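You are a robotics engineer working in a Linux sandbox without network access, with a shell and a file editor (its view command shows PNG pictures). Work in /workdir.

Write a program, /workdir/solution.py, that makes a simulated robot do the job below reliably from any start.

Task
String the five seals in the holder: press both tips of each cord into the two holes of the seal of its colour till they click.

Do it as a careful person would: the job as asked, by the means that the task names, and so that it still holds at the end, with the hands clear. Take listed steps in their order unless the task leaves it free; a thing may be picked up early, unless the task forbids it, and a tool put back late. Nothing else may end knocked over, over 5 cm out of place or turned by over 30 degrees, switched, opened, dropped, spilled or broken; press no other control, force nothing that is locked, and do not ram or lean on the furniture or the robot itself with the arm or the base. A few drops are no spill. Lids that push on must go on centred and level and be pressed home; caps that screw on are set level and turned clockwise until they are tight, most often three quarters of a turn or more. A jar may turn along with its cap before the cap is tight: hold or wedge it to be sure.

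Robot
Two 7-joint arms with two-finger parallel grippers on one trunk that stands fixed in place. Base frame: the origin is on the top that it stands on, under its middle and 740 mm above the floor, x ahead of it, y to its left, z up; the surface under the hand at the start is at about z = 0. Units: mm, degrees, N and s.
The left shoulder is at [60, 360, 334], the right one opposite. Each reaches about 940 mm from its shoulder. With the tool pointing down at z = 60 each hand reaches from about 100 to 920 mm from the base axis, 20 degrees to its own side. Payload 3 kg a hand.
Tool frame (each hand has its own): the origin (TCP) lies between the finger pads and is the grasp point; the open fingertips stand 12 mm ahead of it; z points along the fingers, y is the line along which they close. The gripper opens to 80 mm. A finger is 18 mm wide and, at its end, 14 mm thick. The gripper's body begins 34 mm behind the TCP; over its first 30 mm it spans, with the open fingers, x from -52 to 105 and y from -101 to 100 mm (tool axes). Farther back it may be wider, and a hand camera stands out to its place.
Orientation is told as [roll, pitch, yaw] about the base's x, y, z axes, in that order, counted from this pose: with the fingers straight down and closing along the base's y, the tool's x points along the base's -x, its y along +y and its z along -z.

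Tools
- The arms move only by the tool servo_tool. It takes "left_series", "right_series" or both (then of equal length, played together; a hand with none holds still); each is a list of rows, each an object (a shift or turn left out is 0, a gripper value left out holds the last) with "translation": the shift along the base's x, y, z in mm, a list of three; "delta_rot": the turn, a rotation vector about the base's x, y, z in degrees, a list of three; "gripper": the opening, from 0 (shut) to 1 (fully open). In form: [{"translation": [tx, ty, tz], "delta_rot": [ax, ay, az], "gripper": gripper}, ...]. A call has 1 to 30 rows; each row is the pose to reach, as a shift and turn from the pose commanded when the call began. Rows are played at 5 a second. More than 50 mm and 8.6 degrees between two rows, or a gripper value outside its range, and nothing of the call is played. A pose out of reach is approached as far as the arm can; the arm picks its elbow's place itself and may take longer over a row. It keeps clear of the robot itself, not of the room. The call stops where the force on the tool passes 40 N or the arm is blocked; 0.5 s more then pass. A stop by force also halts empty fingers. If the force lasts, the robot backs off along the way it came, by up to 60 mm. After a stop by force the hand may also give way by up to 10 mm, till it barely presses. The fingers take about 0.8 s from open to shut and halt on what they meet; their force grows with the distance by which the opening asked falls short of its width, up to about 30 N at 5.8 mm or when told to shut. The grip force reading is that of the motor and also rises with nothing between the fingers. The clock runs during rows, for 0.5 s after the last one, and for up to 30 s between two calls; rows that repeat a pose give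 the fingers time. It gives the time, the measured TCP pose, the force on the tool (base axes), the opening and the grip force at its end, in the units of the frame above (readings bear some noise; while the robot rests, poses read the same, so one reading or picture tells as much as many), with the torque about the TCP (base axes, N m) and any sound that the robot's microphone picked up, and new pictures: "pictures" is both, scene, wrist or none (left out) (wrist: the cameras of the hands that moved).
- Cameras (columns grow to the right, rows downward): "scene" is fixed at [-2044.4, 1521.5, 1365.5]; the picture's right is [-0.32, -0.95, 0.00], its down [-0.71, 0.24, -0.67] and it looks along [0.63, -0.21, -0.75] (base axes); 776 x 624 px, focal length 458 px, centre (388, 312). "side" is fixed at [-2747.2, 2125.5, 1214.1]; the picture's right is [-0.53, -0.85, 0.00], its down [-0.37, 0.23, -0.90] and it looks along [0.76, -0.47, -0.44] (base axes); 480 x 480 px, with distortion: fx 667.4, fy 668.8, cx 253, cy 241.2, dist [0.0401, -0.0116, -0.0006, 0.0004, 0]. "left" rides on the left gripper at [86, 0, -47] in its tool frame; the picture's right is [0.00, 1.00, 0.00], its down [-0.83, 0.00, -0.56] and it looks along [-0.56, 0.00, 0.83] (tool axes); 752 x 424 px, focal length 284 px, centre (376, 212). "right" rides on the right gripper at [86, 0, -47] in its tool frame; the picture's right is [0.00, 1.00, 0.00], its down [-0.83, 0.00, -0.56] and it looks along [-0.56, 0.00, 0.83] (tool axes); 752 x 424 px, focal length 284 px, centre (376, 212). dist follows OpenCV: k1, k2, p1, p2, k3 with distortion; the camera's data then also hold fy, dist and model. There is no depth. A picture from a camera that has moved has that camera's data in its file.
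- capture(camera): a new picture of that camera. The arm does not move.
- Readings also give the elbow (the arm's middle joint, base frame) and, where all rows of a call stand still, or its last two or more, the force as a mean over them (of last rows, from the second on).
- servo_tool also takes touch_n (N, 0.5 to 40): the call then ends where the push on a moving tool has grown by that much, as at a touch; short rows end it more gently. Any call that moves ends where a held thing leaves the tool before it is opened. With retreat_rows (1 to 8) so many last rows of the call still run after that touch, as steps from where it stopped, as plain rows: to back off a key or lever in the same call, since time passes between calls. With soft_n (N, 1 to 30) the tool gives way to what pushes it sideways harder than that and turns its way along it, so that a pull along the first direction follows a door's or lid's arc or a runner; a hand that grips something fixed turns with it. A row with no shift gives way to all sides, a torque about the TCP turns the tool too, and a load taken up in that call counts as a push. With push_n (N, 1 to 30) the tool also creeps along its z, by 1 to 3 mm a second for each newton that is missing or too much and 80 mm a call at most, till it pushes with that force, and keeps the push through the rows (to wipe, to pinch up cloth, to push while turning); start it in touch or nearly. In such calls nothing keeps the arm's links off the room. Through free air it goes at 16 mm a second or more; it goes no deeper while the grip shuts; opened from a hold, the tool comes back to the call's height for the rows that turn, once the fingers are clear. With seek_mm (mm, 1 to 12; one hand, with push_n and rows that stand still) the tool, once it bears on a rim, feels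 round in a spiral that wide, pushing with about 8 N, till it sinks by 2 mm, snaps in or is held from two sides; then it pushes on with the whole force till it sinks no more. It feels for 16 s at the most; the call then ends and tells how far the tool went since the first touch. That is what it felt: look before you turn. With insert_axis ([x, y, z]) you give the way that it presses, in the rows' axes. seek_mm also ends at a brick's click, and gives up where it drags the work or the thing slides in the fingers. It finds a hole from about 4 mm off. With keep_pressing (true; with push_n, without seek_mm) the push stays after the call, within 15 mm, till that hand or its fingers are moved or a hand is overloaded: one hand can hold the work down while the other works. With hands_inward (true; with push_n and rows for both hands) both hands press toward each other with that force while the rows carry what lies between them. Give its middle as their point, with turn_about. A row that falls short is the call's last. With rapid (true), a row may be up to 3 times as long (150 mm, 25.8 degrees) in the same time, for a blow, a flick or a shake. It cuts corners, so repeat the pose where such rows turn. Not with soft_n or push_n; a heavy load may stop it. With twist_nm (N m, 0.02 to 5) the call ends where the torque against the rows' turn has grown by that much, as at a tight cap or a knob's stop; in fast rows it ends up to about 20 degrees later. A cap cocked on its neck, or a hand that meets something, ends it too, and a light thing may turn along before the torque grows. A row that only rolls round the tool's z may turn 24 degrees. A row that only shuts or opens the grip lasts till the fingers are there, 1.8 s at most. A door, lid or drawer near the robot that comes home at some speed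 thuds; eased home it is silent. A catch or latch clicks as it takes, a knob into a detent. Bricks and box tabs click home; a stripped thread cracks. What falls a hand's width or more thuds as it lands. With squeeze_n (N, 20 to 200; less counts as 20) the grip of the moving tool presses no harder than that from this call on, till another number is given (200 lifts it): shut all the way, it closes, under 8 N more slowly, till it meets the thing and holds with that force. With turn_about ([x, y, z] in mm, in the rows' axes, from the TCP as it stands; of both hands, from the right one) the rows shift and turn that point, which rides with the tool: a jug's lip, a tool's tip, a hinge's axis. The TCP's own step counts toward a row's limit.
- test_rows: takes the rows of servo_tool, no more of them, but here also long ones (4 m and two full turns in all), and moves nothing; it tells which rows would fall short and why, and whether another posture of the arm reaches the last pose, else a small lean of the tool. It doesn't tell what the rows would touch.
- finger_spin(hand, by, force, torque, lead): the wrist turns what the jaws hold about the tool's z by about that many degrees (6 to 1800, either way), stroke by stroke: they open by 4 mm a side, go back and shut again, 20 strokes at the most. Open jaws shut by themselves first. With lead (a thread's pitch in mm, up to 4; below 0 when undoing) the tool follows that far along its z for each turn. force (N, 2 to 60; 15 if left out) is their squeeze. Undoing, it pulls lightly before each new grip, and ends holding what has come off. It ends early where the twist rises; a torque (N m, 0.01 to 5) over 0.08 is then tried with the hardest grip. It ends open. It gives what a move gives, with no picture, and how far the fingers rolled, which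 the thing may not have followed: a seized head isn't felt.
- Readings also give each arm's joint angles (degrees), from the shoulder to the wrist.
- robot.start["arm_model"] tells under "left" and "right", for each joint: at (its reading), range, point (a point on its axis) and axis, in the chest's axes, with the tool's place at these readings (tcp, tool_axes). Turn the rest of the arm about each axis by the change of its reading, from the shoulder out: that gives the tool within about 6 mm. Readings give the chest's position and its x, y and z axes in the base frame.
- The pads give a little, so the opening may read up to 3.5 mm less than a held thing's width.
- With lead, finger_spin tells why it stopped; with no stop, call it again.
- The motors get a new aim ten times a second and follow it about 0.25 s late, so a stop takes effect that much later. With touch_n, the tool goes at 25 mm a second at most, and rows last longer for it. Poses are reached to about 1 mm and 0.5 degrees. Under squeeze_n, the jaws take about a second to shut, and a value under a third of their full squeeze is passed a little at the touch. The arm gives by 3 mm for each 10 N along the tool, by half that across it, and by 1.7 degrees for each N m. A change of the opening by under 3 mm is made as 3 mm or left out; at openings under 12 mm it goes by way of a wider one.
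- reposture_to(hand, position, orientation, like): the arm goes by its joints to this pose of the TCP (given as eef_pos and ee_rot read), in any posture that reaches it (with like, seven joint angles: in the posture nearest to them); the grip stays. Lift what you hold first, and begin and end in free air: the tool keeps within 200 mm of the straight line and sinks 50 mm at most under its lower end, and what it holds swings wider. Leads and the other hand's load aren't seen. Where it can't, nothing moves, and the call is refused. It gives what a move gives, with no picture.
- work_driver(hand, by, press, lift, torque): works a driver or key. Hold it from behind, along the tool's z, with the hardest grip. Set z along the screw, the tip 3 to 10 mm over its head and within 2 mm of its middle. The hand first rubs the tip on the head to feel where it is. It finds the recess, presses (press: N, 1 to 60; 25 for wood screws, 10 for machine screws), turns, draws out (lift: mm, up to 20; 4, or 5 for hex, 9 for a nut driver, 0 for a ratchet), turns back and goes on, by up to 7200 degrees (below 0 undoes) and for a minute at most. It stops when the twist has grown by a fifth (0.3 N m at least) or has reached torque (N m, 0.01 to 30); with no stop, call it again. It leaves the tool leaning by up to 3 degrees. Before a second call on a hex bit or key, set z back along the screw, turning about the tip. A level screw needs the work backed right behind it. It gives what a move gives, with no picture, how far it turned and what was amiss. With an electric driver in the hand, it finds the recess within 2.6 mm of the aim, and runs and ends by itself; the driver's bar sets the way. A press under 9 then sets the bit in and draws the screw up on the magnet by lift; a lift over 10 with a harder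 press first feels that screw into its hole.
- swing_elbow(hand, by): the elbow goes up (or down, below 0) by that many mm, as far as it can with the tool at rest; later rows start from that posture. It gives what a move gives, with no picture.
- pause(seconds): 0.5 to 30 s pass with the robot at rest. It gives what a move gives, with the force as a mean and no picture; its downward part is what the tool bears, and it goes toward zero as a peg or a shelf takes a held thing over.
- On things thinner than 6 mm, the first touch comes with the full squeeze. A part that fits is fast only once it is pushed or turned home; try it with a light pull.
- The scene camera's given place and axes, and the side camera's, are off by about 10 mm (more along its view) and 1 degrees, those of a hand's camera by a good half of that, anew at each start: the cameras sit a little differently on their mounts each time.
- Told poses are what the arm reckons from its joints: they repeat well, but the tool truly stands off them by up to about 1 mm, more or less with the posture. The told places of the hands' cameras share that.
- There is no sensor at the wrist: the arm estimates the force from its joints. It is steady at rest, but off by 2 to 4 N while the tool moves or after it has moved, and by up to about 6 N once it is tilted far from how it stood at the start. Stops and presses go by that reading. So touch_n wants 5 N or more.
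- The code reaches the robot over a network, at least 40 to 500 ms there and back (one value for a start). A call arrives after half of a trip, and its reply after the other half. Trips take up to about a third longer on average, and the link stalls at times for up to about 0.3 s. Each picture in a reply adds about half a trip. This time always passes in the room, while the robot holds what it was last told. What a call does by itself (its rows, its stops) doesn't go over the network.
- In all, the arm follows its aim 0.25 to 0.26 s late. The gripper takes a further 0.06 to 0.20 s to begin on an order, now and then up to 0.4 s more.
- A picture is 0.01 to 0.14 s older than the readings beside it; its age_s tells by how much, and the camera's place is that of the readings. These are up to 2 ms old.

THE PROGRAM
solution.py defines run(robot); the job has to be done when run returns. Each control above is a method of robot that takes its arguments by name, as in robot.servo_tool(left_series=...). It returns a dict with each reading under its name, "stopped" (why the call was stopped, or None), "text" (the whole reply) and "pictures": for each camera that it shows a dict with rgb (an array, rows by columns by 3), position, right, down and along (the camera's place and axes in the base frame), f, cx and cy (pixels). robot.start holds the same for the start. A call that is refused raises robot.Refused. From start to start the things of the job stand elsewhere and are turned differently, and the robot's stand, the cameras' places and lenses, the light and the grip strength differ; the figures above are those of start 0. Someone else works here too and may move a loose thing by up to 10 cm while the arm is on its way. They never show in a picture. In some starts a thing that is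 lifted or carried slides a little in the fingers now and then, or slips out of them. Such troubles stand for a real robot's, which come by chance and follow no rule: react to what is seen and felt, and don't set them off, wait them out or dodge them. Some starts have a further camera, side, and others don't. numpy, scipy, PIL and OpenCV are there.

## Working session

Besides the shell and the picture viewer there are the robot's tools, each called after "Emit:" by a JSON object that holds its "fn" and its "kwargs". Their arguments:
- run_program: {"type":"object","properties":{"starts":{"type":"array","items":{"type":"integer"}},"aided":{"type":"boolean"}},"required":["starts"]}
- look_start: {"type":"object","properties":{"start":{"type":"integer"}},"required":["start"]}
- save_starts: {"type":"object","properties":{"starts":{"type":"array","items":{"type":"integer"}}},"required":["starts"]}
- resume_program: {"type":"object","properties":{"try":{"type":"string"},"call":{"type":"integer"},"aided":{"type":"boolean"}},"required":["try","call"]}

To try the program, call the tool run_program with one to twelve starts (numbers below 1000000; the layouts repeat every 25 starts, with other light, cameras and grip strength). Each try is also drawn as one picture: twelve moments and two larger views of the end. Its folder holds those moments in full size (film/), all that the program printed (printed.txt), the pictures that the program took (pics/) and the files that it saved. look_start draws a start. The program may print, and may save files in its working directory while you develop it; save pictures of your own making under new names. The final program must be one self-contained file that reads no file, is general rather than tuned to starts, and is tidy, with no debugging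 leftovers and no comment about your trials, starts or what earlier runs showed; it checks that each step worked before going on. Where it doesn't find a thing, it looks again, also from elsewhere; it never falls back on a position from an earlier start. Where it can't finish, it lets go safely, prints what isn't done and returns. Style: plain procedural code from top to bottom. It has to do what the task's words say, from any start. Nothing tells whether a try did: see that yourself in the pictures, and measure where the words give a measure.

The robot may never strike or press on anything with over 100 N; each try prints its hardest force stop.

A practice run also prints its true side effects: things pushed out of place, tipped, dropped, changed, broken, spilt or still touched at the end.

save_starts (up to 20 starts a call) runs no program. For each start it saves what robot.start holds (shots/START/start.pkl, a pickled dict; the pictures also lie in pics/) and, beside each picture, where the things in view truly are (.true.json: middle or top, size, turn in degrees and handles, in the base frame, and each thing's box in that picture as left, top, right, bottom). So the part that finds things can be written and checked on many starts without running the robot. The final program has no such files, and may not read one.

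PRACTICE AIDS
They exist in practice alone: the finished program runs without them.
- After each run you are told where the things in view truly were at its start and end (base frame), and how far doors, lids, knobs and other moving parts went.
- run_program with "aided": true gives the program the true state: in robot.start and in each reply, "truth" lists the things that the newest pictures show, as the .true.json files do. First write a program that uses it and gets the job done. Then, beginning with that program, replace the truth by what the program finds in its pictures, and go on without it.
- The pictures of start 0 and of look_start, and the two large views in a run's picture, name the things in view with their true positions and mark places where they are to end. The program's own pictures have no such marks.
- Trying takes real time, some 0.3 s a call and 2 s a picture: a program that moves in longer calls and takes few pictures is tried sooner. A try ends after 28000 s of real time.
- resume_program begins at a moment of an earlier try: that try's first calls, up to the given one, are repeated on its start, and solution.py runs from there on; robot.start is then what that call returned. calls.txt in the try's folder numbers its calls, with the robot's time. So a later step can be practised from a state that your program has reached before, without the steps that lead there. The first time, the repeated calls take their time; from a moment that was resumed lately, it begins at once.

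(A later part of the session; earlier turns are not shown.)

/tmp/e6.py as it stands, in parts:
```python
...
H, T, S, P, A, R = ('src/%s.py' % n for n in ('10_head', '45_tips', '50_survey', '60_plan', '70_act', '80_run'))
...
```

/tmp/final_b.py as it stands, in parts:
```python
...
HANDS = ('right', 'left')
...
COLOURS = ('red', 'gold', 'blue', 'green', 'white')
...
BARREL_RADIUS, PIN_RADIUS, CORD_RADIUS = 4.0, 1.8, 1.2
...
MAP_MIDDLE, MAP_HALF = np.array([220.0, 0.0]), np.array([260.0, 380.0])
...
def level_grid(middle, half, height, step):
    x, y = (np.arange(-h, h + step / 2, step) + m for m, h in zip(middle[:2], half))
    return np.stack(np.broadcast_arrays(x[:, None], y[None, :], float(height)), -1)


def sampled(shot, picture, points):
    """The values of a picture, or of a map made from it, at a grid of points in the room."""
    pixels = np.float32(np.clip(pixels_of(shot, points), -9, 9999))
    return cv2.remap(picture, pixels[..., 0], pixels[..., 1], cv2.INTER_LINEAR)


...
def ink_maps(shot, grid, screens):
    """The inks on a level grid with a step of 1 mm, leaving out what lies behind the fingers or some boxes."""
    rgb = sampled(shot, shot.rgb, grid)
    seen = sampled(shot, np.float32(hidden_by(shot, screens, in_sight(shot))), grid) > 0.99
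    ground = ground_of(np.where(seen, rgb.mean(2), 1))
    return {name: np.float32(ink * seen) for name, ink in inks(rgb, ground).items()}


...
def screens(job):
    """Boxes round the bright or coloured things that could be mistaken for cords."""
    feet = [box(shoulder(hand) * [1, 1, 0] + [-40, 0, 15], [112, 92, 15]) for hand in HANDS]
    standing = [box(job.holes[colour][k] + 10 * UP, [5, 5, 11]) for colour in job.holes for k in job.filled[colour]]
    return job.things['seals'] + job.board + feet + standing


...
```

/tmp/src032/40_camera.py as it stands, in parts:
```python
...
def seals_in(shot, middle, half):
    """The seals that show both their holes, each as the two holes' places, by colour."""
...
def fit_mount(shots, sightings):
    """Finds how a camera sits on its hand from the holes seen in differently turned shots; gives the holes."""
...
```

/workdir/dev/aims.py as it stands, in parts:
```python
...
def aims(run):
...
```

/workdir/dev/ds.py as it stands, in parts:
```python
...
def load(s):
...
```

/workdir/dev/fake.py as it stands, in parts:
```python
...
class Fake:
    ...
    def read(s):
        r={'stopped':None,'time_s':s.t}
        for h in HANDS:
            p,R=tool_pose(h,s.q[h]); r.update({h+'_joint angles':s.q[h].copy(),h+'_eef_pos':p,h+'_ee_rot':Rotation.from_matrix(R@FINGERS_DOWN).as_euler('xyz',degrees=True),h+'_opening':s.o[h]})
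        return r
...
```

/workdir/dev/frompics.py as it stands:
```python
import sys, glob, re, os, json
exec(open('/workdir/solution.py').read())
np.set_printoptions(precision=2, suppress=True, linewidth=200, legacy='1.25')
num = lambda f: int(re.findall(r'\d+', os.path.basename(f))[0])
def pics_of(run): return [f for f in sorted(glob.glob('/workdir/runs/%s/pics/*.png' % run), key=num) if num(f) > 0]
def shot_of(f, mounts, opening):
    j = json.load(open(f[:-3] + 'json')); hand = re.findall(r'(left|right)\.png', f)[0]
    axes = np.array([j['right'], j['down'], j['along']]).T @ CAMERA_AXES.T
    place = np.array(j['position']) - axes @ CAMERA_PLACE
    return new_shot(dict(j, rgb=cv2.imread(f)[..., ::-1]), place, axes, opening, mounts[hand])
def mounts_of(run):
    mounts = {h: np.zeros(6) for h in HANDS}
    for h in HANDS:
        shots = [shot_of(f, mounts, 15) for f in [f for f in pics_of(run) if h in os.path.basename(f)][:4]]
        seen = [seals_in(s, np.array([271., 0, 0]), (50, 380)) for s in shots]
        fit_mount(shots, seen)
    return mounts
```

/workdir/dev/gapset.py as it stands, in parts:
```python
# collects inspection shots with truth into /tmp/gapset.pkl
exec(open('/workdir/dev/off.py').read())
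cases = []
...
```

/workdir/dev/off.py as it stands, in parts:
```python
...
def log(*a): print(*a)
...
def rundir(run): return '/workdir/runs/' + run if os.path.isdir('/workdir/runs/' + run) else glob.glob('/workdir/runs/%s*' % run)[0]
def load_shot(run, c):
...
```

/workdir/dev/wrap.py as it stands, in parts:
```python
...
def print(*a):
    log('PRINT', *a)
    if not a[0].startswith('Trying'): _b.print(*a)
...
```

View /tmp/v.png

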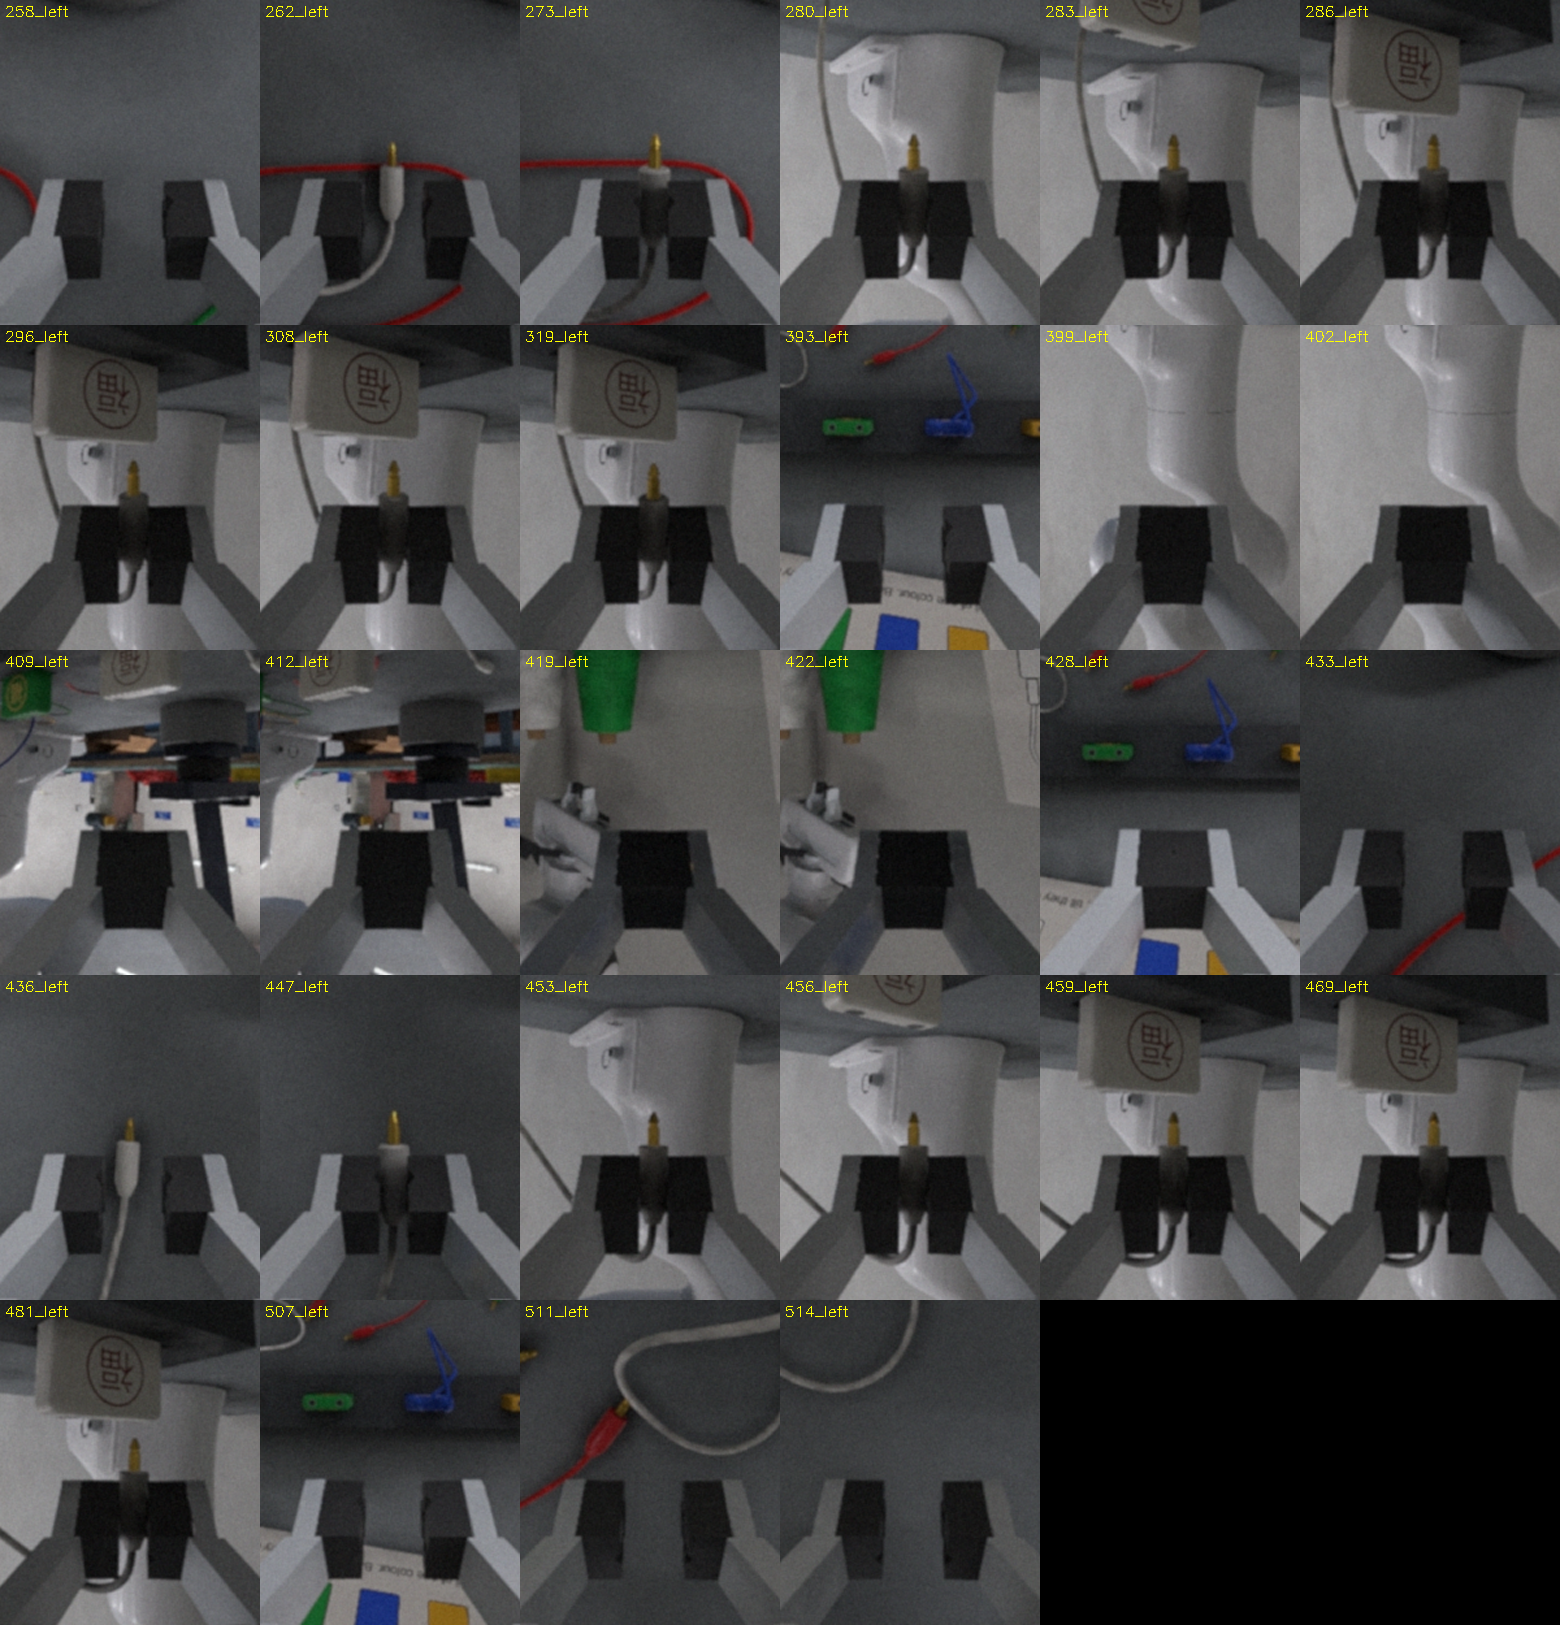

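```bash
cd /workdir && cat dev/aims.py; cat src/40_camera.py | sed -n 95,141p; cat > /tmp/a.py <<'E'
exec(open('/workdir/dev/frompics.py').read())
for run in ['033_start318', '033_start312', '033_start302', '033_start322']:
    mounts = {h: np.zeros(6) for h in HANDS}
    for h in HANDS:
        shots = [shot_of(f, mounts, 15) for f in [f for f in pics_of(run) if h in os.path.basename(f)][:4]]
        seen = [seals_in(s, np.array([271., 0, 0]), (50, 380)) for s in shots]
        holes, err = fit_mount(shots, seen)
        print(run, h, mounts[h], {c: holes[c].mean(0).round(1).tolist() for c in holes})
E
python3 /tmp/a.py
```

```text
import re,glob,sys,pickle,numpy as np
np.set_printoptions(precision=1,suppress=True,legacy='1.25')
def aims(run):
  out=[]
  for f in sorted(glob.glob('/workdir/runs/%s*/log.txt'%run)):
    d=f[:-8]
    for l in open(f):
        if ' holes ' in l: hl=l
        m=re.match(r' *\d+ c(\d+) above 0 0 \[(.*?)\]',l)
        if m:
            c=int(m.group(1)); s=pickle.load(open(d+'/shot%03d.pkl'%c,'rb')); hole=np.array(m.group(2).split(),float); col=s['held'].colour
            seal=[t for t in s['truth'] if t['name']==col+' seal']; tips=[np.array(t['centre']) for t in s['truth'] if t['name']==col+' cord tip']
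            if not seal or not tips: cur=None; continue
            tip=min(tips,key=lambda t:np.linalg.norm(t-hole-[0,0,17.5]))
            th=np.array(seal[0]['centre'])+[0,10.5*np.sign(hole[1]-seal[0]['centre'][1]),23]
            a=s['axes'][:,1]; F=np.array([np.cross(a,[0,0,1]),a])
            cur=dict(run=d.split('/')[-1],c=c,col=col,hand=s['hand'],hole=hole,th=th,tip=tip,F=F,tilt=seal[0]['tilt'],n=hl.count('array'))
        m=re.match(r' *\d+ c(\d+) probe (\S+) (.*)',l)
        if m and cur:
            tr=re.findall(r'(-?[\d.]+):',m.group(3)); cur['depth']=4-float(tr[-1]); out.append(cur); cur=None
  return out
if __name__=='__main__':
  A=aims(sys.argv[1])
  print('hole err',np.std([a['hole']-a['th'] for a in A],0),'tip-aim',np.mean([a['F']@(a['tip']-a['hole']) for a in A],0),np.std([a['F']@(a['tip']-a['hole']) for a in A],0),'tip-true',np.std([a['F']@(a['tip']-a['th']) for a in A],0))
  for a in A:
    e=a['F']@(a['tip']-a['th'])
    if a['depth']<3 or np.linalg.norm(e)>1.9: print(a['run'][-3:],a['c'],a['col'],a['hand'][0],'n',a['n'],'hole',(a['hole']-a['th'])[:2],'tip-aim',a['F']@(a['tip']-a['hole']),'total',e,'tilt',a['tilt'],'MISS'*(a['depth']<3))
    return min(COLOURS, key=lambda colour: np.linalg.norm(tint - TINTS[colour]))


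def seals_in(shot, middle, half):
    """The seals that show both their holes, each as the two holes' places, by colour."""
    holes = holes_in(shot, middle, half)
    best = {}
    for a in holes:
        for b in holes:
            if b[1] - a[1] > HOLE_OFFSET and abs(np.linalg.norm(b - a) / (2 * HOLE_OFFSET) - 1) < 0.12:
                across = np.cross(UP, unit(b - a))
                between = np.array([[a + t * (b - a) + s * across for t in (0.25, 0.4, 0.5, 0.6, 0.75)]
                                    for s in (-2, 0, 2)])
                beside = np.array([[(a + b) / 2 + s * across for s in (-10, 10)]])
                top, off = sampled(shot, shot.rgb, between).reshape(-1, 3), sampled(shot, shot.rgb, beside)
                value = top.max(1)
                flaw = value.std() / value.mean() + 0.3 * off.max(2).min() / value.mean()
                colour = colour_name(top.mean(0))
                if flaw < best.get(colour, (0.3,))[0]:
                    best[colour] = flaw, np.array([a, b])
    return {colour: pair for colour, (_, pair) in best.items()}


def fit_mount(shots, sightings):
    """Finds how a camera sits on its hand from the holes seen in differently turned shots; gives the holes."""
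    mount = shots[0].mount
    colours = [colour for colour in COLOURS if any(colour in seen for seen in sightings)]
    first = [np.median([seen[colour] for seen in sightings if colour in seen], 0) for colour in colours]
    marks = [(shot, colours.index(colour), pixels_of(shot, pair))
             for shot, seen in zip(shots, sightings) for colour, pair in seen.items()]

    def holes_of(x):
        return np.dstack([x[7:].reshape(-1, 2, 2), np.full((len(colours), 2), SEAL_TOP + x[6])])

    def misfit(x):
        mount[:] = x[:6]
        holes = holes_of(x)
        errors = [(pixels_of(shot, holes[k]) - seen).ravel() / 0.6 for shot, k, seen in marks]
        return np.concatenate([x[:7] / MOUNT_SPREAD] + errors)

    x = np.concatenate([mount, [0], np.array(first)[..., :2].ravel()])
    for loss in ('soft_l1', 'cauchy'):
        x = least_squares(misfit, x, loss=loss, f_scale=3).x
    error = np.abs(misfit(x)[7:]).reshape(-1, 4).max(1) * 0.6
    return dict(zip(colours, holes_of(x))), error


033_start318 right [-3.89 -0.97 -5.76  0.13 -0.   -0.34] {'red': [271.8, 189.0, 54.1], 'gold': [271.9, 109.3, 54.1], 'blue': [271.9, 29.3, 54.1], 'green': [272.0, -50.7, 54.1], 'white': [272.1, -130.8, 54.1]}
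033_start318 left [-6.55 -0.97 -4.02 -0.27  0.1  -0.33] {'red': [270.0, 190.9, 53.9], 'gold': [270.1, 110.9, 53.9], 'blue': [270.1, 30.8, 53.9], 'green': [270.1, -49.3, 53.9], 'white': [270.1, -129.2, 53.9]}
033_start312 right [ 5.39 -0.89 -4.46 -0.01  0.42  0.2 ] {'red': [270.2, 191.0, 54.1], 'gold': [270.6, 110.9, 54.1], 'blue': [271.0, 30.6, 54.1], 'green': [271.5, -49.7, 54.1], 'white': [271.9, -130.2, 54.1]}
033_start312 left [-9.74  2.18 14.2  -0.4  -0.2   0.08] {'red': [270.4, 190.4, 54.0], 'gold': [270.4, 110.4, 54.0], 'blue': [270.3, 30.3, 54.0], 'green': [270.2, -49.9, 54.0], 'white': [270.1, -130.0, 54.0]}
033_start302 right [10.17 -3.45 -4.52 -0.38 -0.41  0.03] {'red': [269.4, 89.7, 54.0], 'gold': [269.9, 9.8, 54.0], 'blue': [270.2, -70.0, 54.0], 'green': [270.6, -149.8, 54.0], 'white': [271.0, -229.7, 54.0]}
033_start302 left [-3.37 -0.39 -1.66 -0.79 -0.12 -0.43] {'red': [271.0, 91.1, 53.9], 'gold': [271.7, 11.2, 53.9], 'blue': [272.3, -69.1, 53.9], 'green': [272.9, -149.3, 53.9], 'white': [273.5, -229.7, 53.9]}
033_start322 right [ 2.45 -0.95 -0.39 -0.13  0.07  0.68] {'red': [271.7, 190.7, 53.9], 'gold': [271.5, 110.7, 53.9], 'blue': [271.3, 30.9, 53.9], 'green': [271.1, -49.1, 53.9], 'white': [270.9, -129.1, 53.9]}
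033_start322 left [ 4.12  3.45 -2.95 -0.9  -0.05  0.83] {'red': [270.9, 190.0, 54.2], 'gold': [270.7, 109.8, 54.2], 'blue': [270.3, 29.7, 54.2], 'green': [270.1, -50.2, 54.2], 'white': [269.8, -130.0, 54.2]}
```

```bash
cd /workdir && ls runs | cut -c1-3 | uniq -c | tail -14 | tr '\n' ' '; nproc; cat > /tmp/b.py <<'E'
exec(open('/workdir/dev/frompics.py').read())
sys.path.insert(0, '/workdir/dev')
import pickle
from aims import aims
from multiprocessing import Pool
def one(run):
    try:
        A = aims(run)
        mounts = {h: np.zeros(6) for h in HANDS}; H = {}
        for h in HANDS:
            shots = [shot_of(f, mounts, 15) for f in [f for f in pics_of(run) if h in os.path.basename(f)][:4]]
            seen = [seals_in(s, np.array([271., 0, 0]), (50, 380)) for s in shots]
            H[h], err = fit_mount(shots, seen)
        for a in A: a['H'] = H
        return A
    except Exception as e:
        print(run, repr(e)); return []
runs = [os.path.basename(r) for r in sorted(glob.glob('/workdir/runs/02[5-9]_*') + glob.glob('/workdir/runs/03[12]_*'))]
with Pool(4) as p: A = sum(p.map(one, runs), [])
pickle.dump(A, open('/tmp/aims.pkl', 'wb')); print(len(A))
E
time OMP_NUM_THREADS=1 python3 /tmp/b.py
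```

```text
     12 020      12 021      12 022      12 023       1 024       1 025       8 026      12 027      12 028      12 029      12 030      12 031      12 032      12 033 2
683
real	0m28.061s
user	0m52.083s
sys	0m2.294s
```

```bash
cd /workdir && cat > /tmp/c.py <<'E'
import pickle, numpy as np, re
np.set_printoptions(precision=2, suppress=True, linewidth=200, legacy='1.25')
A = pickle.load(open('/tmp/aims.pkl', 'rb'))
logs = {}
for a in A:
    L = logs.setdefault(a['run'], open('/workdir/runs/%s/log.txt' % a['run']).readlines())
    g = [l for l in L if ' gripped ' in l and int(l.split()[1][1:]) < a['c']][-1]
    a['high'] = float(g.split()[3])
    k = int(a['hole'][1] > a['H']['right'][a['col']].mean(0)[1]) if a['col'] in a['H']['right'] else None
    a['ok'] = k is not None and a['col'] in a['H']['left']
    if a['ok']:
        a['hr'], a['hl'] = a['H']['right'][a['col']][k], a['H']['left'][a['col']][k]
A = [a for a in A if a['ok']]
for hand in ('right', 'left'):
    B = [a for a in A if a['hand'] == hand]
    ta = np.array([a['F'][0] @ (a['tip'] - a['hole']) for a in B])
    er = np.array([a['F'][0] @ (a['hr'] - a['th']) for a in B]); el = np.array([a['F'][0] @ (a['hl'] - a['th']) for a in B])
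    tot = np.array([a['F'] @ (a['tip'] - a['th']) for a in B])
    print(hand, len(B), 'tip-aim', ta.mean().round(2), ta.std().round(2), 'total', tot.mean(0), tot.std(0))
    for w in (0, .25, .5, .75, 1): e = ta + (1 - w) * er + w * el; print('  w left', w, e.mean().round(2), e.std().round(2), (abs(e) > 2).mean().round(3))
for r in sorted({a['run'][:3] for a in A}):
    B = [a for a in A if a['run'][:3] == r]
    ta = np.array([a['F'] @ (a['tip'] - a['hole']) for a in B]); tot = np.array([a['F'] @ (a['tip'] - a['th']) for a in B])
    print(r, len(B), 'tip-aim', ta.mean(0), ta.std(0), 'total', tot.mean(0), tot.std(0), 'miss', sum(a['depth'] < 3 for a in B), 'high', np.percentile([a['high'] for a in B], [0, 5, 50, 95, 100]))
for a in A:
    e = a['F'] @ (a['tip'] - a['th'])
    if a['depth'] < 3 or np.linalg.norm(e) > 2.2: print(a['run'], a['c'], a['col'], a['hand'][0], 'tip-aim', a['F'] @ (a['tip'] - a['hole']), 'tot', e, 'high', a['high'], 'depth %.1f' % a['depth'])
pickle.dump(A, open('/tmp/aims2.pkl', 'wb'))
E
python3 /tmp/c.py
```

```text
right 496 tip-aim -0.11 0.63 total [-0.06 -0.22] [0.67 0.57]
  w left 0 -0.06 0.95 0.026
  w left 0.25 -0.06 0.78 0.022
  w left 0.5 -0.06 0.71 0.018
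  w left 0.75 -0.06 0.77 0.018
  w left 1 -0.06 0.94 0.034
left 187 tip-aim -0.16 0.63 total [-0.21  0.23] [0.82 0.7 ]
  w left 0 -0.27 1.07 0.053
  w left 0.25 -0.21 0.85 0.021
  w left 0.5 -0.14 0.72 0.021
  w left 0.75 -0.08 0.74 0.016
  w left 1 -0.02 0.9 0.027
026 79 tip-aim [-0.16 -0.16] [0.73 0.86] total [-0.17 -0.05] [0.87 0.63] miss 1 high [-2.7  -0.51 -0.2   0.64  1.6 ]
027 121 tip-aim [-0.06 -0.07] [0.67 0.98] total [-0.05 -0.03] [0.77 0.7 ] miss 2 high [-0.8 -0.4 -0.2  0.3  1. ]
028 121 tip-aim [-0.15 -0.05] [0.64 0.78] total [-0.19 -0.04] [0.7  0.64] miss 4 high [-1.  -0.6 -0.2  0.2  1.3]
029 121 tip-aim [-0.12 -0.4 ] [0.6  0.72] total [-0.04 -0.28] [0.7  0.57] miss 3 high [-0.8 -0.6 -0.1  0.2  1.4]
031 120 tip-aim [-0.15 -0.17] [0.54 0.72] total [-0.06 -0.16] [0.7 0.6] miss 2 high [-0.8 -0.6 -0.2  0.1  0.8]
032 121 tip-aim [-0.13 -0.01] [0.61 0.82] total [-0.13 -0.02] [0.57 0.64] miss 0 high [-0.8 -0.4  0.1  0.7  1.5]
026_start183 916 blue l tip-aim [1.17 1.5 ] tot [1.25 0.83] high -0.7 depth 0.6
026_start188 760 white r tip-aim [-1.36 -1.11] tot [-2.45 -0.53] high -0.1 depth 3.9
027_start227 99 red r tip-aim [ 0.37 -3.54] tot [ 0.21 -2.61] high 0.1 depth 4.2
027_start227 643 white r tip-aim [ 1.85 -2.01] tot [ 1.17 -2.47] high -0.1 depth 3.8
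027_start232 569 green l tip-aim [ 0.09 -1.4 ] tot [-0.45 -1.07] high -0.1 depth 2.9
027_start237 194 blue l tip-aim [ 2.36 -2.61] tot [ 2.62 -1.53] high 0.5 depth 4.1
027_start249 551 red r tip-aim [ 2.12 -0.84] tot [ 1.73 -0.52] high 1.0 depth 2.5
028_start515 671 blue r tip-aim [-1.36 -0.4 ] tot [-1.11 -0.24] high -0.0 depth 2.8
028_start547 153 white r tip-aim [ 2.05 -0.17] tot [ 2.63 -0.56] high -0.2 depth 1.0
028_start547 319 white r tip-aim [-0.59  0.65] tot [-1.78  0.38] high -0.4 depth 0.9
028_start547 962 red r tip-aim [ 2.03 -0.98] tot [ 2.53 -1.02] high 1.1 depth 0.4
029_start501 752 gold l tip-aim [ 2.23 -0.27] tot [ 2.5  -0.11] high -0.3 depth -0.2
029_start503 561 gold r tip-aim [ 0.44 -0.01] tot [ 0.32 -0.5 ] high 0.1 depth 0.1
029_start548 1175 blue r tip-aim [-0.42  0.57] tot [-0.27 -0.48] high -0.1 depth 0.6
031_start702 717 green l tip-aim [-0.67  1.1 ] tot [-0.56  0.9 ] high -0.6 depth 2.7
031_start706 731 white l tip-aim [-0.8  -2.36] tot [-3.67 -2.81] high -0.3 depth -0.1
031_start718 789 green r tip-aim [2.69 0.36] tot [2.5  0.25] high -0.1 depth 3.3
```

```bash
cd /workdir && sed -n 1,60p src/40_camera.py; cat dev/off.py; grep -h mount runs/032_start80[0135]/log.txt; cat runs/033_start318/pics/008_left.json | tr -d ' \n'
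```

```text
# ---------------------------------------------------------------- pictures

def new_shot(picture, place, axes, opening, mount):
    """A picture in colours that count from the bench's grey, with the tool pose that it was taken from."""
    rgb = np.asarray(picture['rgb'], np.float32)
    sample = rgb[::4, ::4].reshape(-1, 3) + 1
    light = sample.mean(1, keepdims=True)
    rgb = rgb / (np.median(sample / light, 0) * np.median(light))
    return SimpleNamespace(rgb=rgb, place=place, axes=axes, mount=mount, opening=opening,
                           f=picture['f'], middle=np.array([picture['cx'], picture['cy']]) - 0.5)


def look(job, hand):
    note(job, job.robot.pause(seconds=0.5))
    picture = job.robot.capture(camera=hand)['pictures'][hand]
    job.last_shot[hand] = new_shot(picture, *pose(job, hand), job.now[hand + '_opening'], job.mount[hand])
    return job.last_shot[hand]


def camera_of(shot):
    """Place and axes of a shot's camera; mount holds the shift and turn by which it sits off its told place."""
    eye = shot.place + shot.axes @ (CAMERA_PLACE + shot.mount[:3])
    return eye, shot.axes @ CAMERA_AXES @ rot(shot.mount[3:])


def pixels_of(shot, points):
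    eye, axes = camera_of(shot)
    local = (points - eye) @ axes
    return shot.middle + shot.f * local[..., :2] / np.maximum(local[..., 2:], 1e-3)


def across_view(shot, point):
    return unit(np.cross(UP, point - camera_of(shot)[0]))


def in_sight(shot):
    """The mask of the pixels that the fingers do not cover."""
    mask = np.ones(shot.rgb.shape[:2], np.uint8)
    for side in (1, -1):
        for part in FINGER_OUTLINE:
            corners = np.array([(x, side * (shot.opening / 2 + y), z) for half, y, z in part for x in (-half, half)])
            pixels = pixels_of(shot, shot.place + corners @ shot.axes.T)
            cv2.fillConvexPoly(mask, cv2.convexHull(np.int32(np.round(pixels))), 0)
    return mask


def level_grid(middle, half, height, step):
    x, y = (np.arange(-h, h + step / 2, step) + m for m, h in zip(middle[:2], half))
    return np.stack(np.broadcast_arrays(x[:, None], y[None, :], float(height)), -1)


def sampled(shot, picture, points):
    """The values of a picture, or of a map made from it, at a grid of points in the room."""
    pixels = np.float32(np.clip(pixels_of(shot, points), -9, 9999))
    return cv2.remap(picture, pixels[..., 0], pixels[..., 1], cv2.INTER_LINEAR)


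def disc(radius, step, hollow=-9.0):
    n = int(radius / step) + 1
    r = step * np.hypot(*np.mgrid[-n:n + 1, -n:n + 1])
import sys, glob, pickle, re, os
sys.path.insert(0, '/workdir')
import numpy as np
src = ''.join(open(f).read() for f in sorted(glob.glob('/workdir/src/*.py')))
exec(compile(src, '/workdir/solution.py', 'exec'))
np.set_printoptions(precision=1, suppress=True, linewidth=200, legacy='1.25')
def log(*a): print(*a)
def truth(*a): return ''
def watch(*a): pass
num = lambda f: int(re.findall(r'\d+', os.path.basename(f))[0])
def rundir(run): return '/workdir/runs/' + run if os.path.isdir('/workdir/runs/' + run) else glob.glob('/workdir/runs/%s*' % run)[0]
def load_shot(run, c):
    d = rundir(run)
    shots = sorted(map(num, glob.glob(d + '/shot*.pkl')))
    pics = sorted([f for f in glob.glob(d + '/pics/*.png') if num(f) > 0], key=num)
    k = int(np.argmin([abs(s - c) for s in shots]))
    s = pickle.load(open(d + '/shot%03d.pkl' % shots[k], 'rb'))
    rgb = cv2.imread(pics[k])[..., ::-1]
    shot = new_shot(dict(rgb=rgb, f=s['f'], cx=s['middle'][0] + .5, cy=s['middle'][1] + .5), s['place'], s['axes'], s['opening'], s['mount'])
    shot.truth, shot.hand, shot.raw, shot.q = s['truth'], s['hand'], rgb, s.get('q')
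    shot.held = s.get('held')
    return shot
def load_job(run, c):
    d = rundir(run)
    n = max(k for k in map(num, glob.glob(d + '/job*.pkl')) if k <= c)
    job = SimpleNamespace(**pickle.load(open(d + '/job%03d.pkl' % n, 'rb')))
    job.popped = False; place_holder(job)
    job.grid = level_grid(MAP_MIDDLE, MAP_HALF, BARREL_RADIUS, 1)
    m = min(k for k in map(num, glob.glob(d + '/shot*.pkl')) if k > n)
    shot = load_shot(run, m)
    job.pulls = dict.fromkeys(COLOURS, 0); job.barred = {h: [] for h in HANDS}; job.last_shot = dict.fromkeys(HANDS, shot); job.missed = [m for m in job.missed if len(m) == 2]
    found, job.ink = tips_in(job, shot, COLOURS, job.grid)
    job.breaks = {c: breaks_in(job.ink[c]) for c in COLOURS}
    job.tips = {c: [t for t in found[c] if t.score > 1.15][:2 - len(job.filled[c])] for c in COLOURS}
    return job
def worst(way, q):
    m = shortfalls(way, q, 0)
    B = arm_balls(15); nb = len(B)
    for qq, r in zip(q, m):
        k = r.argmax()
        print(qq.round(), tool_pose(way.hand, qq)[0].round(), round(r[k], 1), B[k] if k < nb else 'joint %d' % (k - nb + 1) if k < nb + 7 else 'fence %d' % (k - nb - 7))
  18 c15 mount left [  2.    0.2 -12.1  -0.   -0.6   0.3] [0.1 0.3] [5, 3, 5, 3]
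  41 c31 mount right [-2.4 -1.7 -1.1 -0.1 -0.6 -0.3] [0.2 0.2] [5, 2, 5, 2]
  18 c14 mount left [-4.3 -4.4  1.4 -0.4  0.4 -0.2] [0.1 0.2] [5, 2, 5, 2]
  47 c32 mount right [ 0.9 -7.7 -3.1  0.5 -0.6  0. ] [0.1 0.2] [5, 2, 4, 2]
  26 c16 mount left [ 3.  -2.9  4.6 -0.1  0.   0.3] [0.1 0.2] [5, 4, 5, 2]
  57 c32 mount right [ 1.9 -4.6  0.3  0.2 -0.5  0.6] [0.2 0.4] [5, 3, 5, 2]
  19 c16 mount left [ 6.6 -2.6 -1.1 -0.1  0.5 -0.2] [0.1 0.2] [5, 4, 5, 3]
  41 c32 mount right [-1.5  6.2  6.4  0.1 -0.2  0.5] [0.2 0.5] [5, 3, 5, 2]cat: runs/033_start318/pics/008_left.json: No such file or directory
```

```bash
cd /workdir && cat > /tmp/b.py <<'E'
exec(open('/workdir/dev/off.py').read())
sys.path.insert(0, '/workdir/dev')
from aims import aims
from multiprocessing import Pool
def one(run):
    try:
        A = aims(run); H = {}
        cs = sorted(map(num, glob.glob(rundir(run) + '/shot*.pkl')))
        ends = {l.split()[3]: int(l.split()[1][1:]) for l in open(rundir(run) + '/log.txt') if ' mount ' in l}
        for h in HANDS:
            shots = [s for s in (load_shot(run, c) for c in cs if c <= ends[h]) if s.hand == h]
            m = np.zeros(6)
            for s in shots: s.mount = m
            seen = [seals_in(s, np.array([271., 0, 0]), (50, 380)) for s in shots]
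            keep = [i for i, s in enumerate(seen) if len(s) >= 2]
            H[h], err = fit_mount([shots[i] for i in keep], [seen[i] for i in keep])
        for a in A: a['H'] = H
        return A
    except Exception as e:
        print(run, repr(e)); return []
runs = [os.path.basename(r) for r in sorted(glob.glob('/workdir/runs/02[5-9]_*') + glob.glob('/workdir/runs/03[12]_*'))]
with Pool(2) as p: A = sum(p.map(one, runs), [])
pickle.dump(A, open('/tmp/aims.pkl', 'wb')); print(len(A))
E
OMP_NUM_THREADS=1 python3 /tmp/b.py; python3 /tmp/c.py | head -12; cat runs/033_start318/pics/0*_left.json | tr -d ' \n' | cut -c1-700
```

```text
683
right 496 tip-aim -0.11 0.63 total [-0.06 -0.22] [0.67 0.57]
  w left 0 -0.06 0.68 0.008
  w left 0.25 -0.06 0.66 0.008
  w left 0.5 -0.06 0.67 0.01
  w left 0.75 -0.06 0.72 0.01
  w left 1 -0.06 0.79 0.014
left 187 tip-aim -0.16 0.63 total [-0.21  0.23] [0.82 0.7 ]
  w left 0 -0.21 0.83 0.021
  w left 0.25 -0.18 0.74 0.016
  w left 0.5 -0.15 0.67 0.016
  w left 0.75 -0.12 0.64 0.021
  w left 1 -0.09 0.65 0.021
{"position":[444.6,410.3,302.0],"right":[-0.0005,1.0,-0.0003],"down":[0.8262,0.0005,0.5634],"along":[0.5634,0.0,-0.8262],"f":283.8,"cx":376.0,"cy":212.0,"age_s":0.041}{"position":[262.1,0.0,346.0],"right":[-0.0018,1.0,0.0019],"down":[1.0,0.0018,0.0075],"along":[0.0075,0.0019,-1.0],"f":283.8,"cx":376.0,"cy":212.0,"age_s":0.046}{"position":[227.0,-9.0,234.9],"right":[-0.9841,0.1775,-0.0001],"down":[0.1721,0.9542,0.2447],"along":[0.0436,0.2408,-0.9696],"f":283.8,"cx":376.0,"cy":212.0,"age_s":0.02}{"position":[223.4,33.5,222.1],"right":[0.1718,0.9852,-0.0001],"down":[0.8141,-0.142,0.5632],"along":[0.5548,-0.0968,-0.8263],"f":283.8,"cx":376.0,"cy":212.0,"age_s":0.04}{"position":[232.0,-38.3,229.6
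```

```bash
cd /workdir && cat dev/drag.py | head -50; grep -n "def breaks_in" -A22 src/45_tips.py; grep -n "def ink_maps" -A28 src/45_tips.py; grep -n "def loop_solids" -B8 -A14 src/20_kin.py
```

```text
import sys, glob, re
for f in sorted(glob.glob('/workdir/runs/%s*/log.txt' % sys.argv[1])):
    L = open(f).read().split('\n'); out = []
    for i, l in enumerate(L):
        m = re.search(r'STEP (\w+) press (\w)\w+ \[(.*?)\]', l)
        if not m: continue
        c = m.group(1)[:2]; p = [float(v) for v in m.group(3).split()]
        def tips(rng):
            for j in rng:
                if ' survey ' in L[j]:
                    s = re.search(c + r'((\([-\d,]+\))*)', L[j].split('survey')[1])
                    return [tuple(map(int, t.split(','))) for t in re.findall(r'\(([-\d,]+)\)', s.group(1))] if s else []
        a, b = tips(range(i, 0, -1)), tips(range(i, len(L)))
        pr = next((re.search(r' press (\d) (-?\d+)', x).group(2) for x in L[i:i + 12] if re.search(r'c\d+ press (\d) (-?\d+)', x)), None)
        if a and len(a) == 2 and pr:
            mate = max(a, key=lambda t: abs(t[0] - p[0]) + abs(t[1] - p[1]))
            out.append('%s%s az%s dy%d %d>%s' % (c, m.group(2), pr, mate[1] - p[1], mate[0], b and '%d@%d' % (b[0][0], b[0][2])))
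    print(f[-11:-8], ' | '.join(out))
74:def breaks_in(ink):
75-    """Where a line on a map of ink is broken for a short way, as by a cord that lies across it."""
76-    soft = cv2.GaussianBlur(ink, (0, 0), 0.7)
77-    lines = [np.min([np.roll(soft, np.int32(np.round(t * heading(azimuth)[:2])), (0, 1)) for t in (-10, -7, 7, 10)], 0)
78-             for azimuth in range(0, 180, 10)]
79-    return np.maximum(np.max(lines, 0) - soft, 0)
80-
81-
82-def best_match(ink, grid, colour, cell):
83-    """Where near a cell, and how turned, the pattern of a tip fits the inks best."""
84-    along, across, of_colour, of_brass = np.float32(TIP_MARKS).T
85-    trials = np.mgrid[-5:9, -1:2, 0:360:10].reshape(3, -1).T
86-    ahead, aside = heading(trials[:, 2])[:, None, :2], heading(trials[:, 2] + 90)[:, None, :2]
87-    spots = np.float32(cell + (trials[:, :1] + along)[..., None] * ahead + (trials[:, 1:2] + across)[..., None] * aside)
88-    score = (cv2.remap(ink[colour], spots[..., 1], spots[..., 0], cv2.INTER_LINEAR) @ of_colour
89-             + cv2.remap(ink['brass'], spots[..., 1], spots[..., 0], cv2.INTER_LINEAR) @ of_brass)
90-    t, s, azimuth = trials[score.argmax()]
91-    centre = grid[tuple(cell)] + t * heading(azimuth) + s * heading(azimuth + 90)
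92-    return SimpleNamespace(colour=colour, centre=centre, way=heading(azimuth), score=score.max())
93-
94-
95-def tips_on(ink, grid, colour):
96-    """The tips of one colour on a map of inks, the likeliest first."""
66:def ink_maps(shot, grid, screens):
67-    """The inks on a level grid with a step of 1 mm, leaving out what lies behind the fingers or some boxes."""
68-    rgb = sampled(shot, shot.rgb, grid)
69-    seen = sampled(shot, np.float32(hidden_by(shot, screens, in_sight(shot))), grid) > 0.99
70-    ground = ground_of(np.where(seen, rgb.mean(2), 1))
71-    return {name: np.float32(ink * seen) for name, ink in inks(rgb, ground).items()}
72-
73-
74-def breaks_in(ink):
75-    """Where a line on a map of ink is broken for a short way, as by a cord that lies across it."""
76-    soft = cv2.GaussianBlur(ink, (0, 0), 0.7)
77-    lines = [np.min([np.roll(soft, np.int32(np.round(t * heading(azimuth)[:2])), (0, 1)) for t in (-10, -7, 7, 10)], 0)
78-             for azimuth in range(0, 180, 10)]
79-    return np.maximum(np.max(lines, 0) - soft, 0)
80-
81-
82-def best_match(ink, grid, colour, cell):
83-    """Where near a cell, and how turned, the pattern of a tip fits the inks best."""
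84-    along, across, of_colour, of_brass = np.float32(TIP_MARKS).T
85-    trials = np.mgrid[-5:9, -1:2, 0:360:10].reshape(3, -1).T
86-    ahead, aside = heading(trials[:, 2])[:, None, :2], heading(trials[:, 2] + 90)[:, None, :2]
87-    spots = np.float32(cell + (trials[:, :1] + along)[..., None] * ahead + (trials[:, 1:2] + across)[..., None] * aside)
88-    score = (cv2.remap(ink[colour], spots[..., 1], spots[..., 0], cv2.INTER_LINEAR) @ of_colour
89-             + cv2.remap(ink['brass'], spots[..., 1], spots[..., 0], cv2.INTER_LINEAR) @ of_brass)
90-    t, s, azimuth = trials[score.argmax()]
91-    centre = grid[tuple(cell)] + t * heading(azimuth) + s * heading(azimuth + 90)
92-    return SimpleNamespace(colour=colour, centre=centre, way=heading(azimuth), score=score.max())
93-
94-
181-    return sum(job.things.values(), []) + [rod(hole, hole + 17 * UP, BARREL_RADIUS + 0.5) for hole in standing]
182-
183-
184-def fast_colours(job, but):
185-    """The cords, but for one, that have a tip in their seal.  A finger that hooks one would tear it out."""
186-    return [colour for colour in job.holes if job.filled[colour] and colour != but]
187-
188-
189:def loop_solids(job, but):
190-    """The room in which the fast cords, but for one, may hang."""
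191-    return [box(job.holes[colour].mean(0) - 4 * UP, [38, 38, 0], skin=57) for colour in fast_colours(job, but)]
192-
193-
194-def surroundings(job, hand, other_posture=PARKED):
195-    """All that one arm has to keep clear of, apart from itself."""
196-    other = OTHER[hand]
197-    return (bench_solids() + mast_solids() + base_solids(other, 40) + idle_arm_solids(other, other_posture)
198-            + job_solids(job))
199-
200-
201-def clearances(hand, q, solids, opening):
202-    """For a stack of postures, how far each ball of the arm is from the solids and from the arm's own links."""
203-    balls = arm_balls(opening)
```

```bash
cd /workdir && cat > dev/surveys.py <<'E'
exec(open('/workdir/dev/off.py').read())
from multiprocessing import Pool
def log(*a): pass
def one(run):
    d = rundir(run); out = []
    L = open(d + '/log.txt').readlines()
    for n in sorted(map(num, glob.glob(d + '/job*.pkl'))):
        job = SimpleNamespace(**pickle.load(open(d + '/job%03d.pkl' % n, 'rb')))
        job.grid = level_grid(MAP_MIDDLE, MAP_HALF, BARREL_RADIUS, 1)
        ms = [k for k in map(num, glob.glob(d + '/shot*.pkl')) if k > n]
        if not ms: continue
        m = min(ms); shot = load_shot(run, m)
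        ink = ink_maps(shot, job.grid, screens(job))
        rest = [l for l in L if int(l.split()[1][1:]) >= m]
        end = next((i for i, l in enumerate(rest) if i > 1 and ' open ' in l), len(rest))
        out.append(dict(run=run, c=m, filled={c: len(v) for c, v in job.filled.items()}, holes=job.holes, lines=rest[:end], hand=shot.hand,
                        ink={c: cv2.imencode('.png', np.uint8(255 * np.clip(ink[c], 0, 1)))[1] for c in COLOURS}))
    return out
runs = [os.path.basename(r) for r in sorted(sum((glob.glob('/workdir/runs/%s_*' % p) for p in sys.argv[2:]), []))]
with Pool(2) as p: S = p.map(one, runs)
pickle.dump(S, open(sys.argv[1], 'wb')); print(sum(map(len, S)))
E
time OMP_NUM_THREADS=1 python3 dev/surveys.py /tmp/surveys.pkl 026 027 028 029 031 032
```

```text
1988
real	2m0.548s
user	3m23.591s
sys	0m16.936s
```

```bash
cd /workdir && cat > /tmp/d.py <<'E'
import pickle, cv2, numpy as np, re
COLOURS = ('red', 'gold', 'blue', 'green', 'white')
S = pickle.load(open('/tmp/surveys.pkl', 'rb'))
def inks(s): return {c: cv2.imdecode(s['ink'][c], 0).astype(np.float32) / 255 for c in COLOURS}
K25, K5 = np.ones((25, 25), np.uint8), np.ones((5, 5), np.uint8)
rows = []
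for R in S:
    prev = inks(R[0])
    for a, b in zip(R, R[1:]):
        cur = inks(b)
        st = next((l for l in a['lines'] if ' STEP ' in l), None)
        if st:
            col, kind = st.split()[3:5]
            lay = next((l.split() for l in a['lines'] if ' lay ' in l), None)
            aloft = bool(lay and float(lay[-2]) > 0)
            for o in COLOURS:
                if o == col: continue
                new = ((cur[o] > .4) & (cv2.dilate(prev[o], K25) < .25)).sum(); gone = ((prev[o] > .4) & (cv2.dilate(cur[o], K25) < .25)).sum()
                touch0 = ((prev[o] > .4) & (cv2.dilate(prev[col], K5) > .4)).sum(); touch1 = ((cur[o] > .4) & (cv2.dilate(cur[col], K5) > .4)).sum()
                rows.append(dict(run=a['run'], c=a['c'], c1=b['c'], col=col, kind=kind, aloft=aloft, o=o, fo=a['filled'][o], fc=a['filled'][col], moved=min(new, gone), t0=touch0, t1=touch1, same=a['hand'] == b['hand']))
        prev = cur
pickle.dump(rows, open('/tmp/rows.pkl', 'wb'))
L = [r for r in rows if r['fo'] == 0]
print(len(L), np.histogram([r['moved'] for r in L], [0, 5, 10, 20, 40, 80, 160, 320, 9999])[0])
from collections import Counter
print(Counter((r['kind'], r['aloft'], r['t1'] > 3) for r in L if r['moved'] > 80))
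print('presses touching loose', Counter((r['fc'], r['t0'] > 3) for r in L if r['kind'] == 'press'))
print('aloft touching fast', Counter((r['fo'], r['t0'] > 3) for r in rows if r['aloft'] and r['fo']))
E
time python3 /tmp/d.py
```

```text
Traceback (most recent call last):
  File "/tmp/d.py", line 15, in <module>
    aloft = bool(lay and float(lay[-2]) > 0)
                         ~~~~~^^^^^^^^^
ValueError: could not convert string to float: 'True'

real	0m0.288s
user	0m0.252s
sys	0m0.097s
```

```bash
cd /workdir && sed -i "s/aloft = bool(lay and float(lay\[-2\]) > 0)/aloft = bool(lay and lay[-2] not in ('False', '0', '0.0'))/" /tmp/d.py && time python3 /tmp/d.py
```

```text
3857 [3163  160  239  150   40   32   28   45]
Counter({('move', True, np.True_): 29, ('move', True, np.False_): 29, ('move', False, np.True_): 26, ('press', False, np.True_): 15, ('move', False, np.False_): 4, ('press', False, np.False_): 1, ('pull', True, np.False_): 1})
presses touching loose Counter({(1, np.False_): 452, (0, np.False_): 413, (0, np.True_): 285, (1, np.True_): 213})
aloft touching fast Counter({(2, np.False_): 505, (2, np.True_): 125, (1, np.False_): 32, (1, np.True_): 16})
real	0m51.093s
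user	0m48.849s
sys	0m1.819s
```

```bash
cd /workdir && cat > /tmp/e.py <<'E'
exec(open('/workdir/dev/off.py').read())
rows = pickle.load(open('/tmp/rows.pkl', 'rb'))
ev = [r for r in rows if r['fo'] == 0 and r['moved'] > 80 and r['t1'] > 3 and not r['aloft'] and r['kind'] == sys.argv[1]]
ev = sorted(ev, key=lambda r: -r['moved'])[:15]
ims = []
for r in ev:
    print(r['run'], r['c'], r['col'], r['o'], r['fc'], r['moved'])
    job = pickle.load(open(sorted(glob.glob(rundir(r['run']) + '/job*.pkl'), key=num)[-1], 'rb'))
    y = job['holes'][r['col']].mean(0)[1]
    for c in (r['c'], r['c1']):
        s = load_shot(r['run'], c)
        im = np.ascontiguousarray(np.uint8(np.clip(sampled(s, s.rgb, level_grid(np.array([165., y * .8]), (125, 110), 4, .84)) * 90, 0, 255))[..., ::-1])
        cv2.putText(im, '%s %d %s/%s' % (r['run'][-3:], c, r['col'], r['o']), (3, 12), 0, .42, (0, 255, 255)); im[-1] = 0
        if c == r['c1']: im[:, -3:] = 0
        ims.append(im)
while len(ims) % 6: ims.append(0 * ims[0])
cv2.imwrite('/tmp/v.png', np.vstack([np.hstack(ims[i:i + 6]) for i in range(0, len(ims), 6)]))
E
python3 /tmp/e.py press
```

```text
028_start506 177 white blue 0 742
026_start198 277 blue red 0 569
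027_start248 560 green red 0 558
027_start243 118 white red 0 416
027_start247 694 gold green 0 382
029_start548 302 white blue 1 377
026_start198 368 blue red 1 369
027_start248 833 gold red 0 352
026_start197 584 green gold 1 323
026_start183 524 gold white 0 274
029_start548 221 white blue 0 235
029_start520 604 white green 1 159
026_start174 672 gold white 1 138
027_start243 169 white red 1 122
026_start174 113 green white 0 96
```

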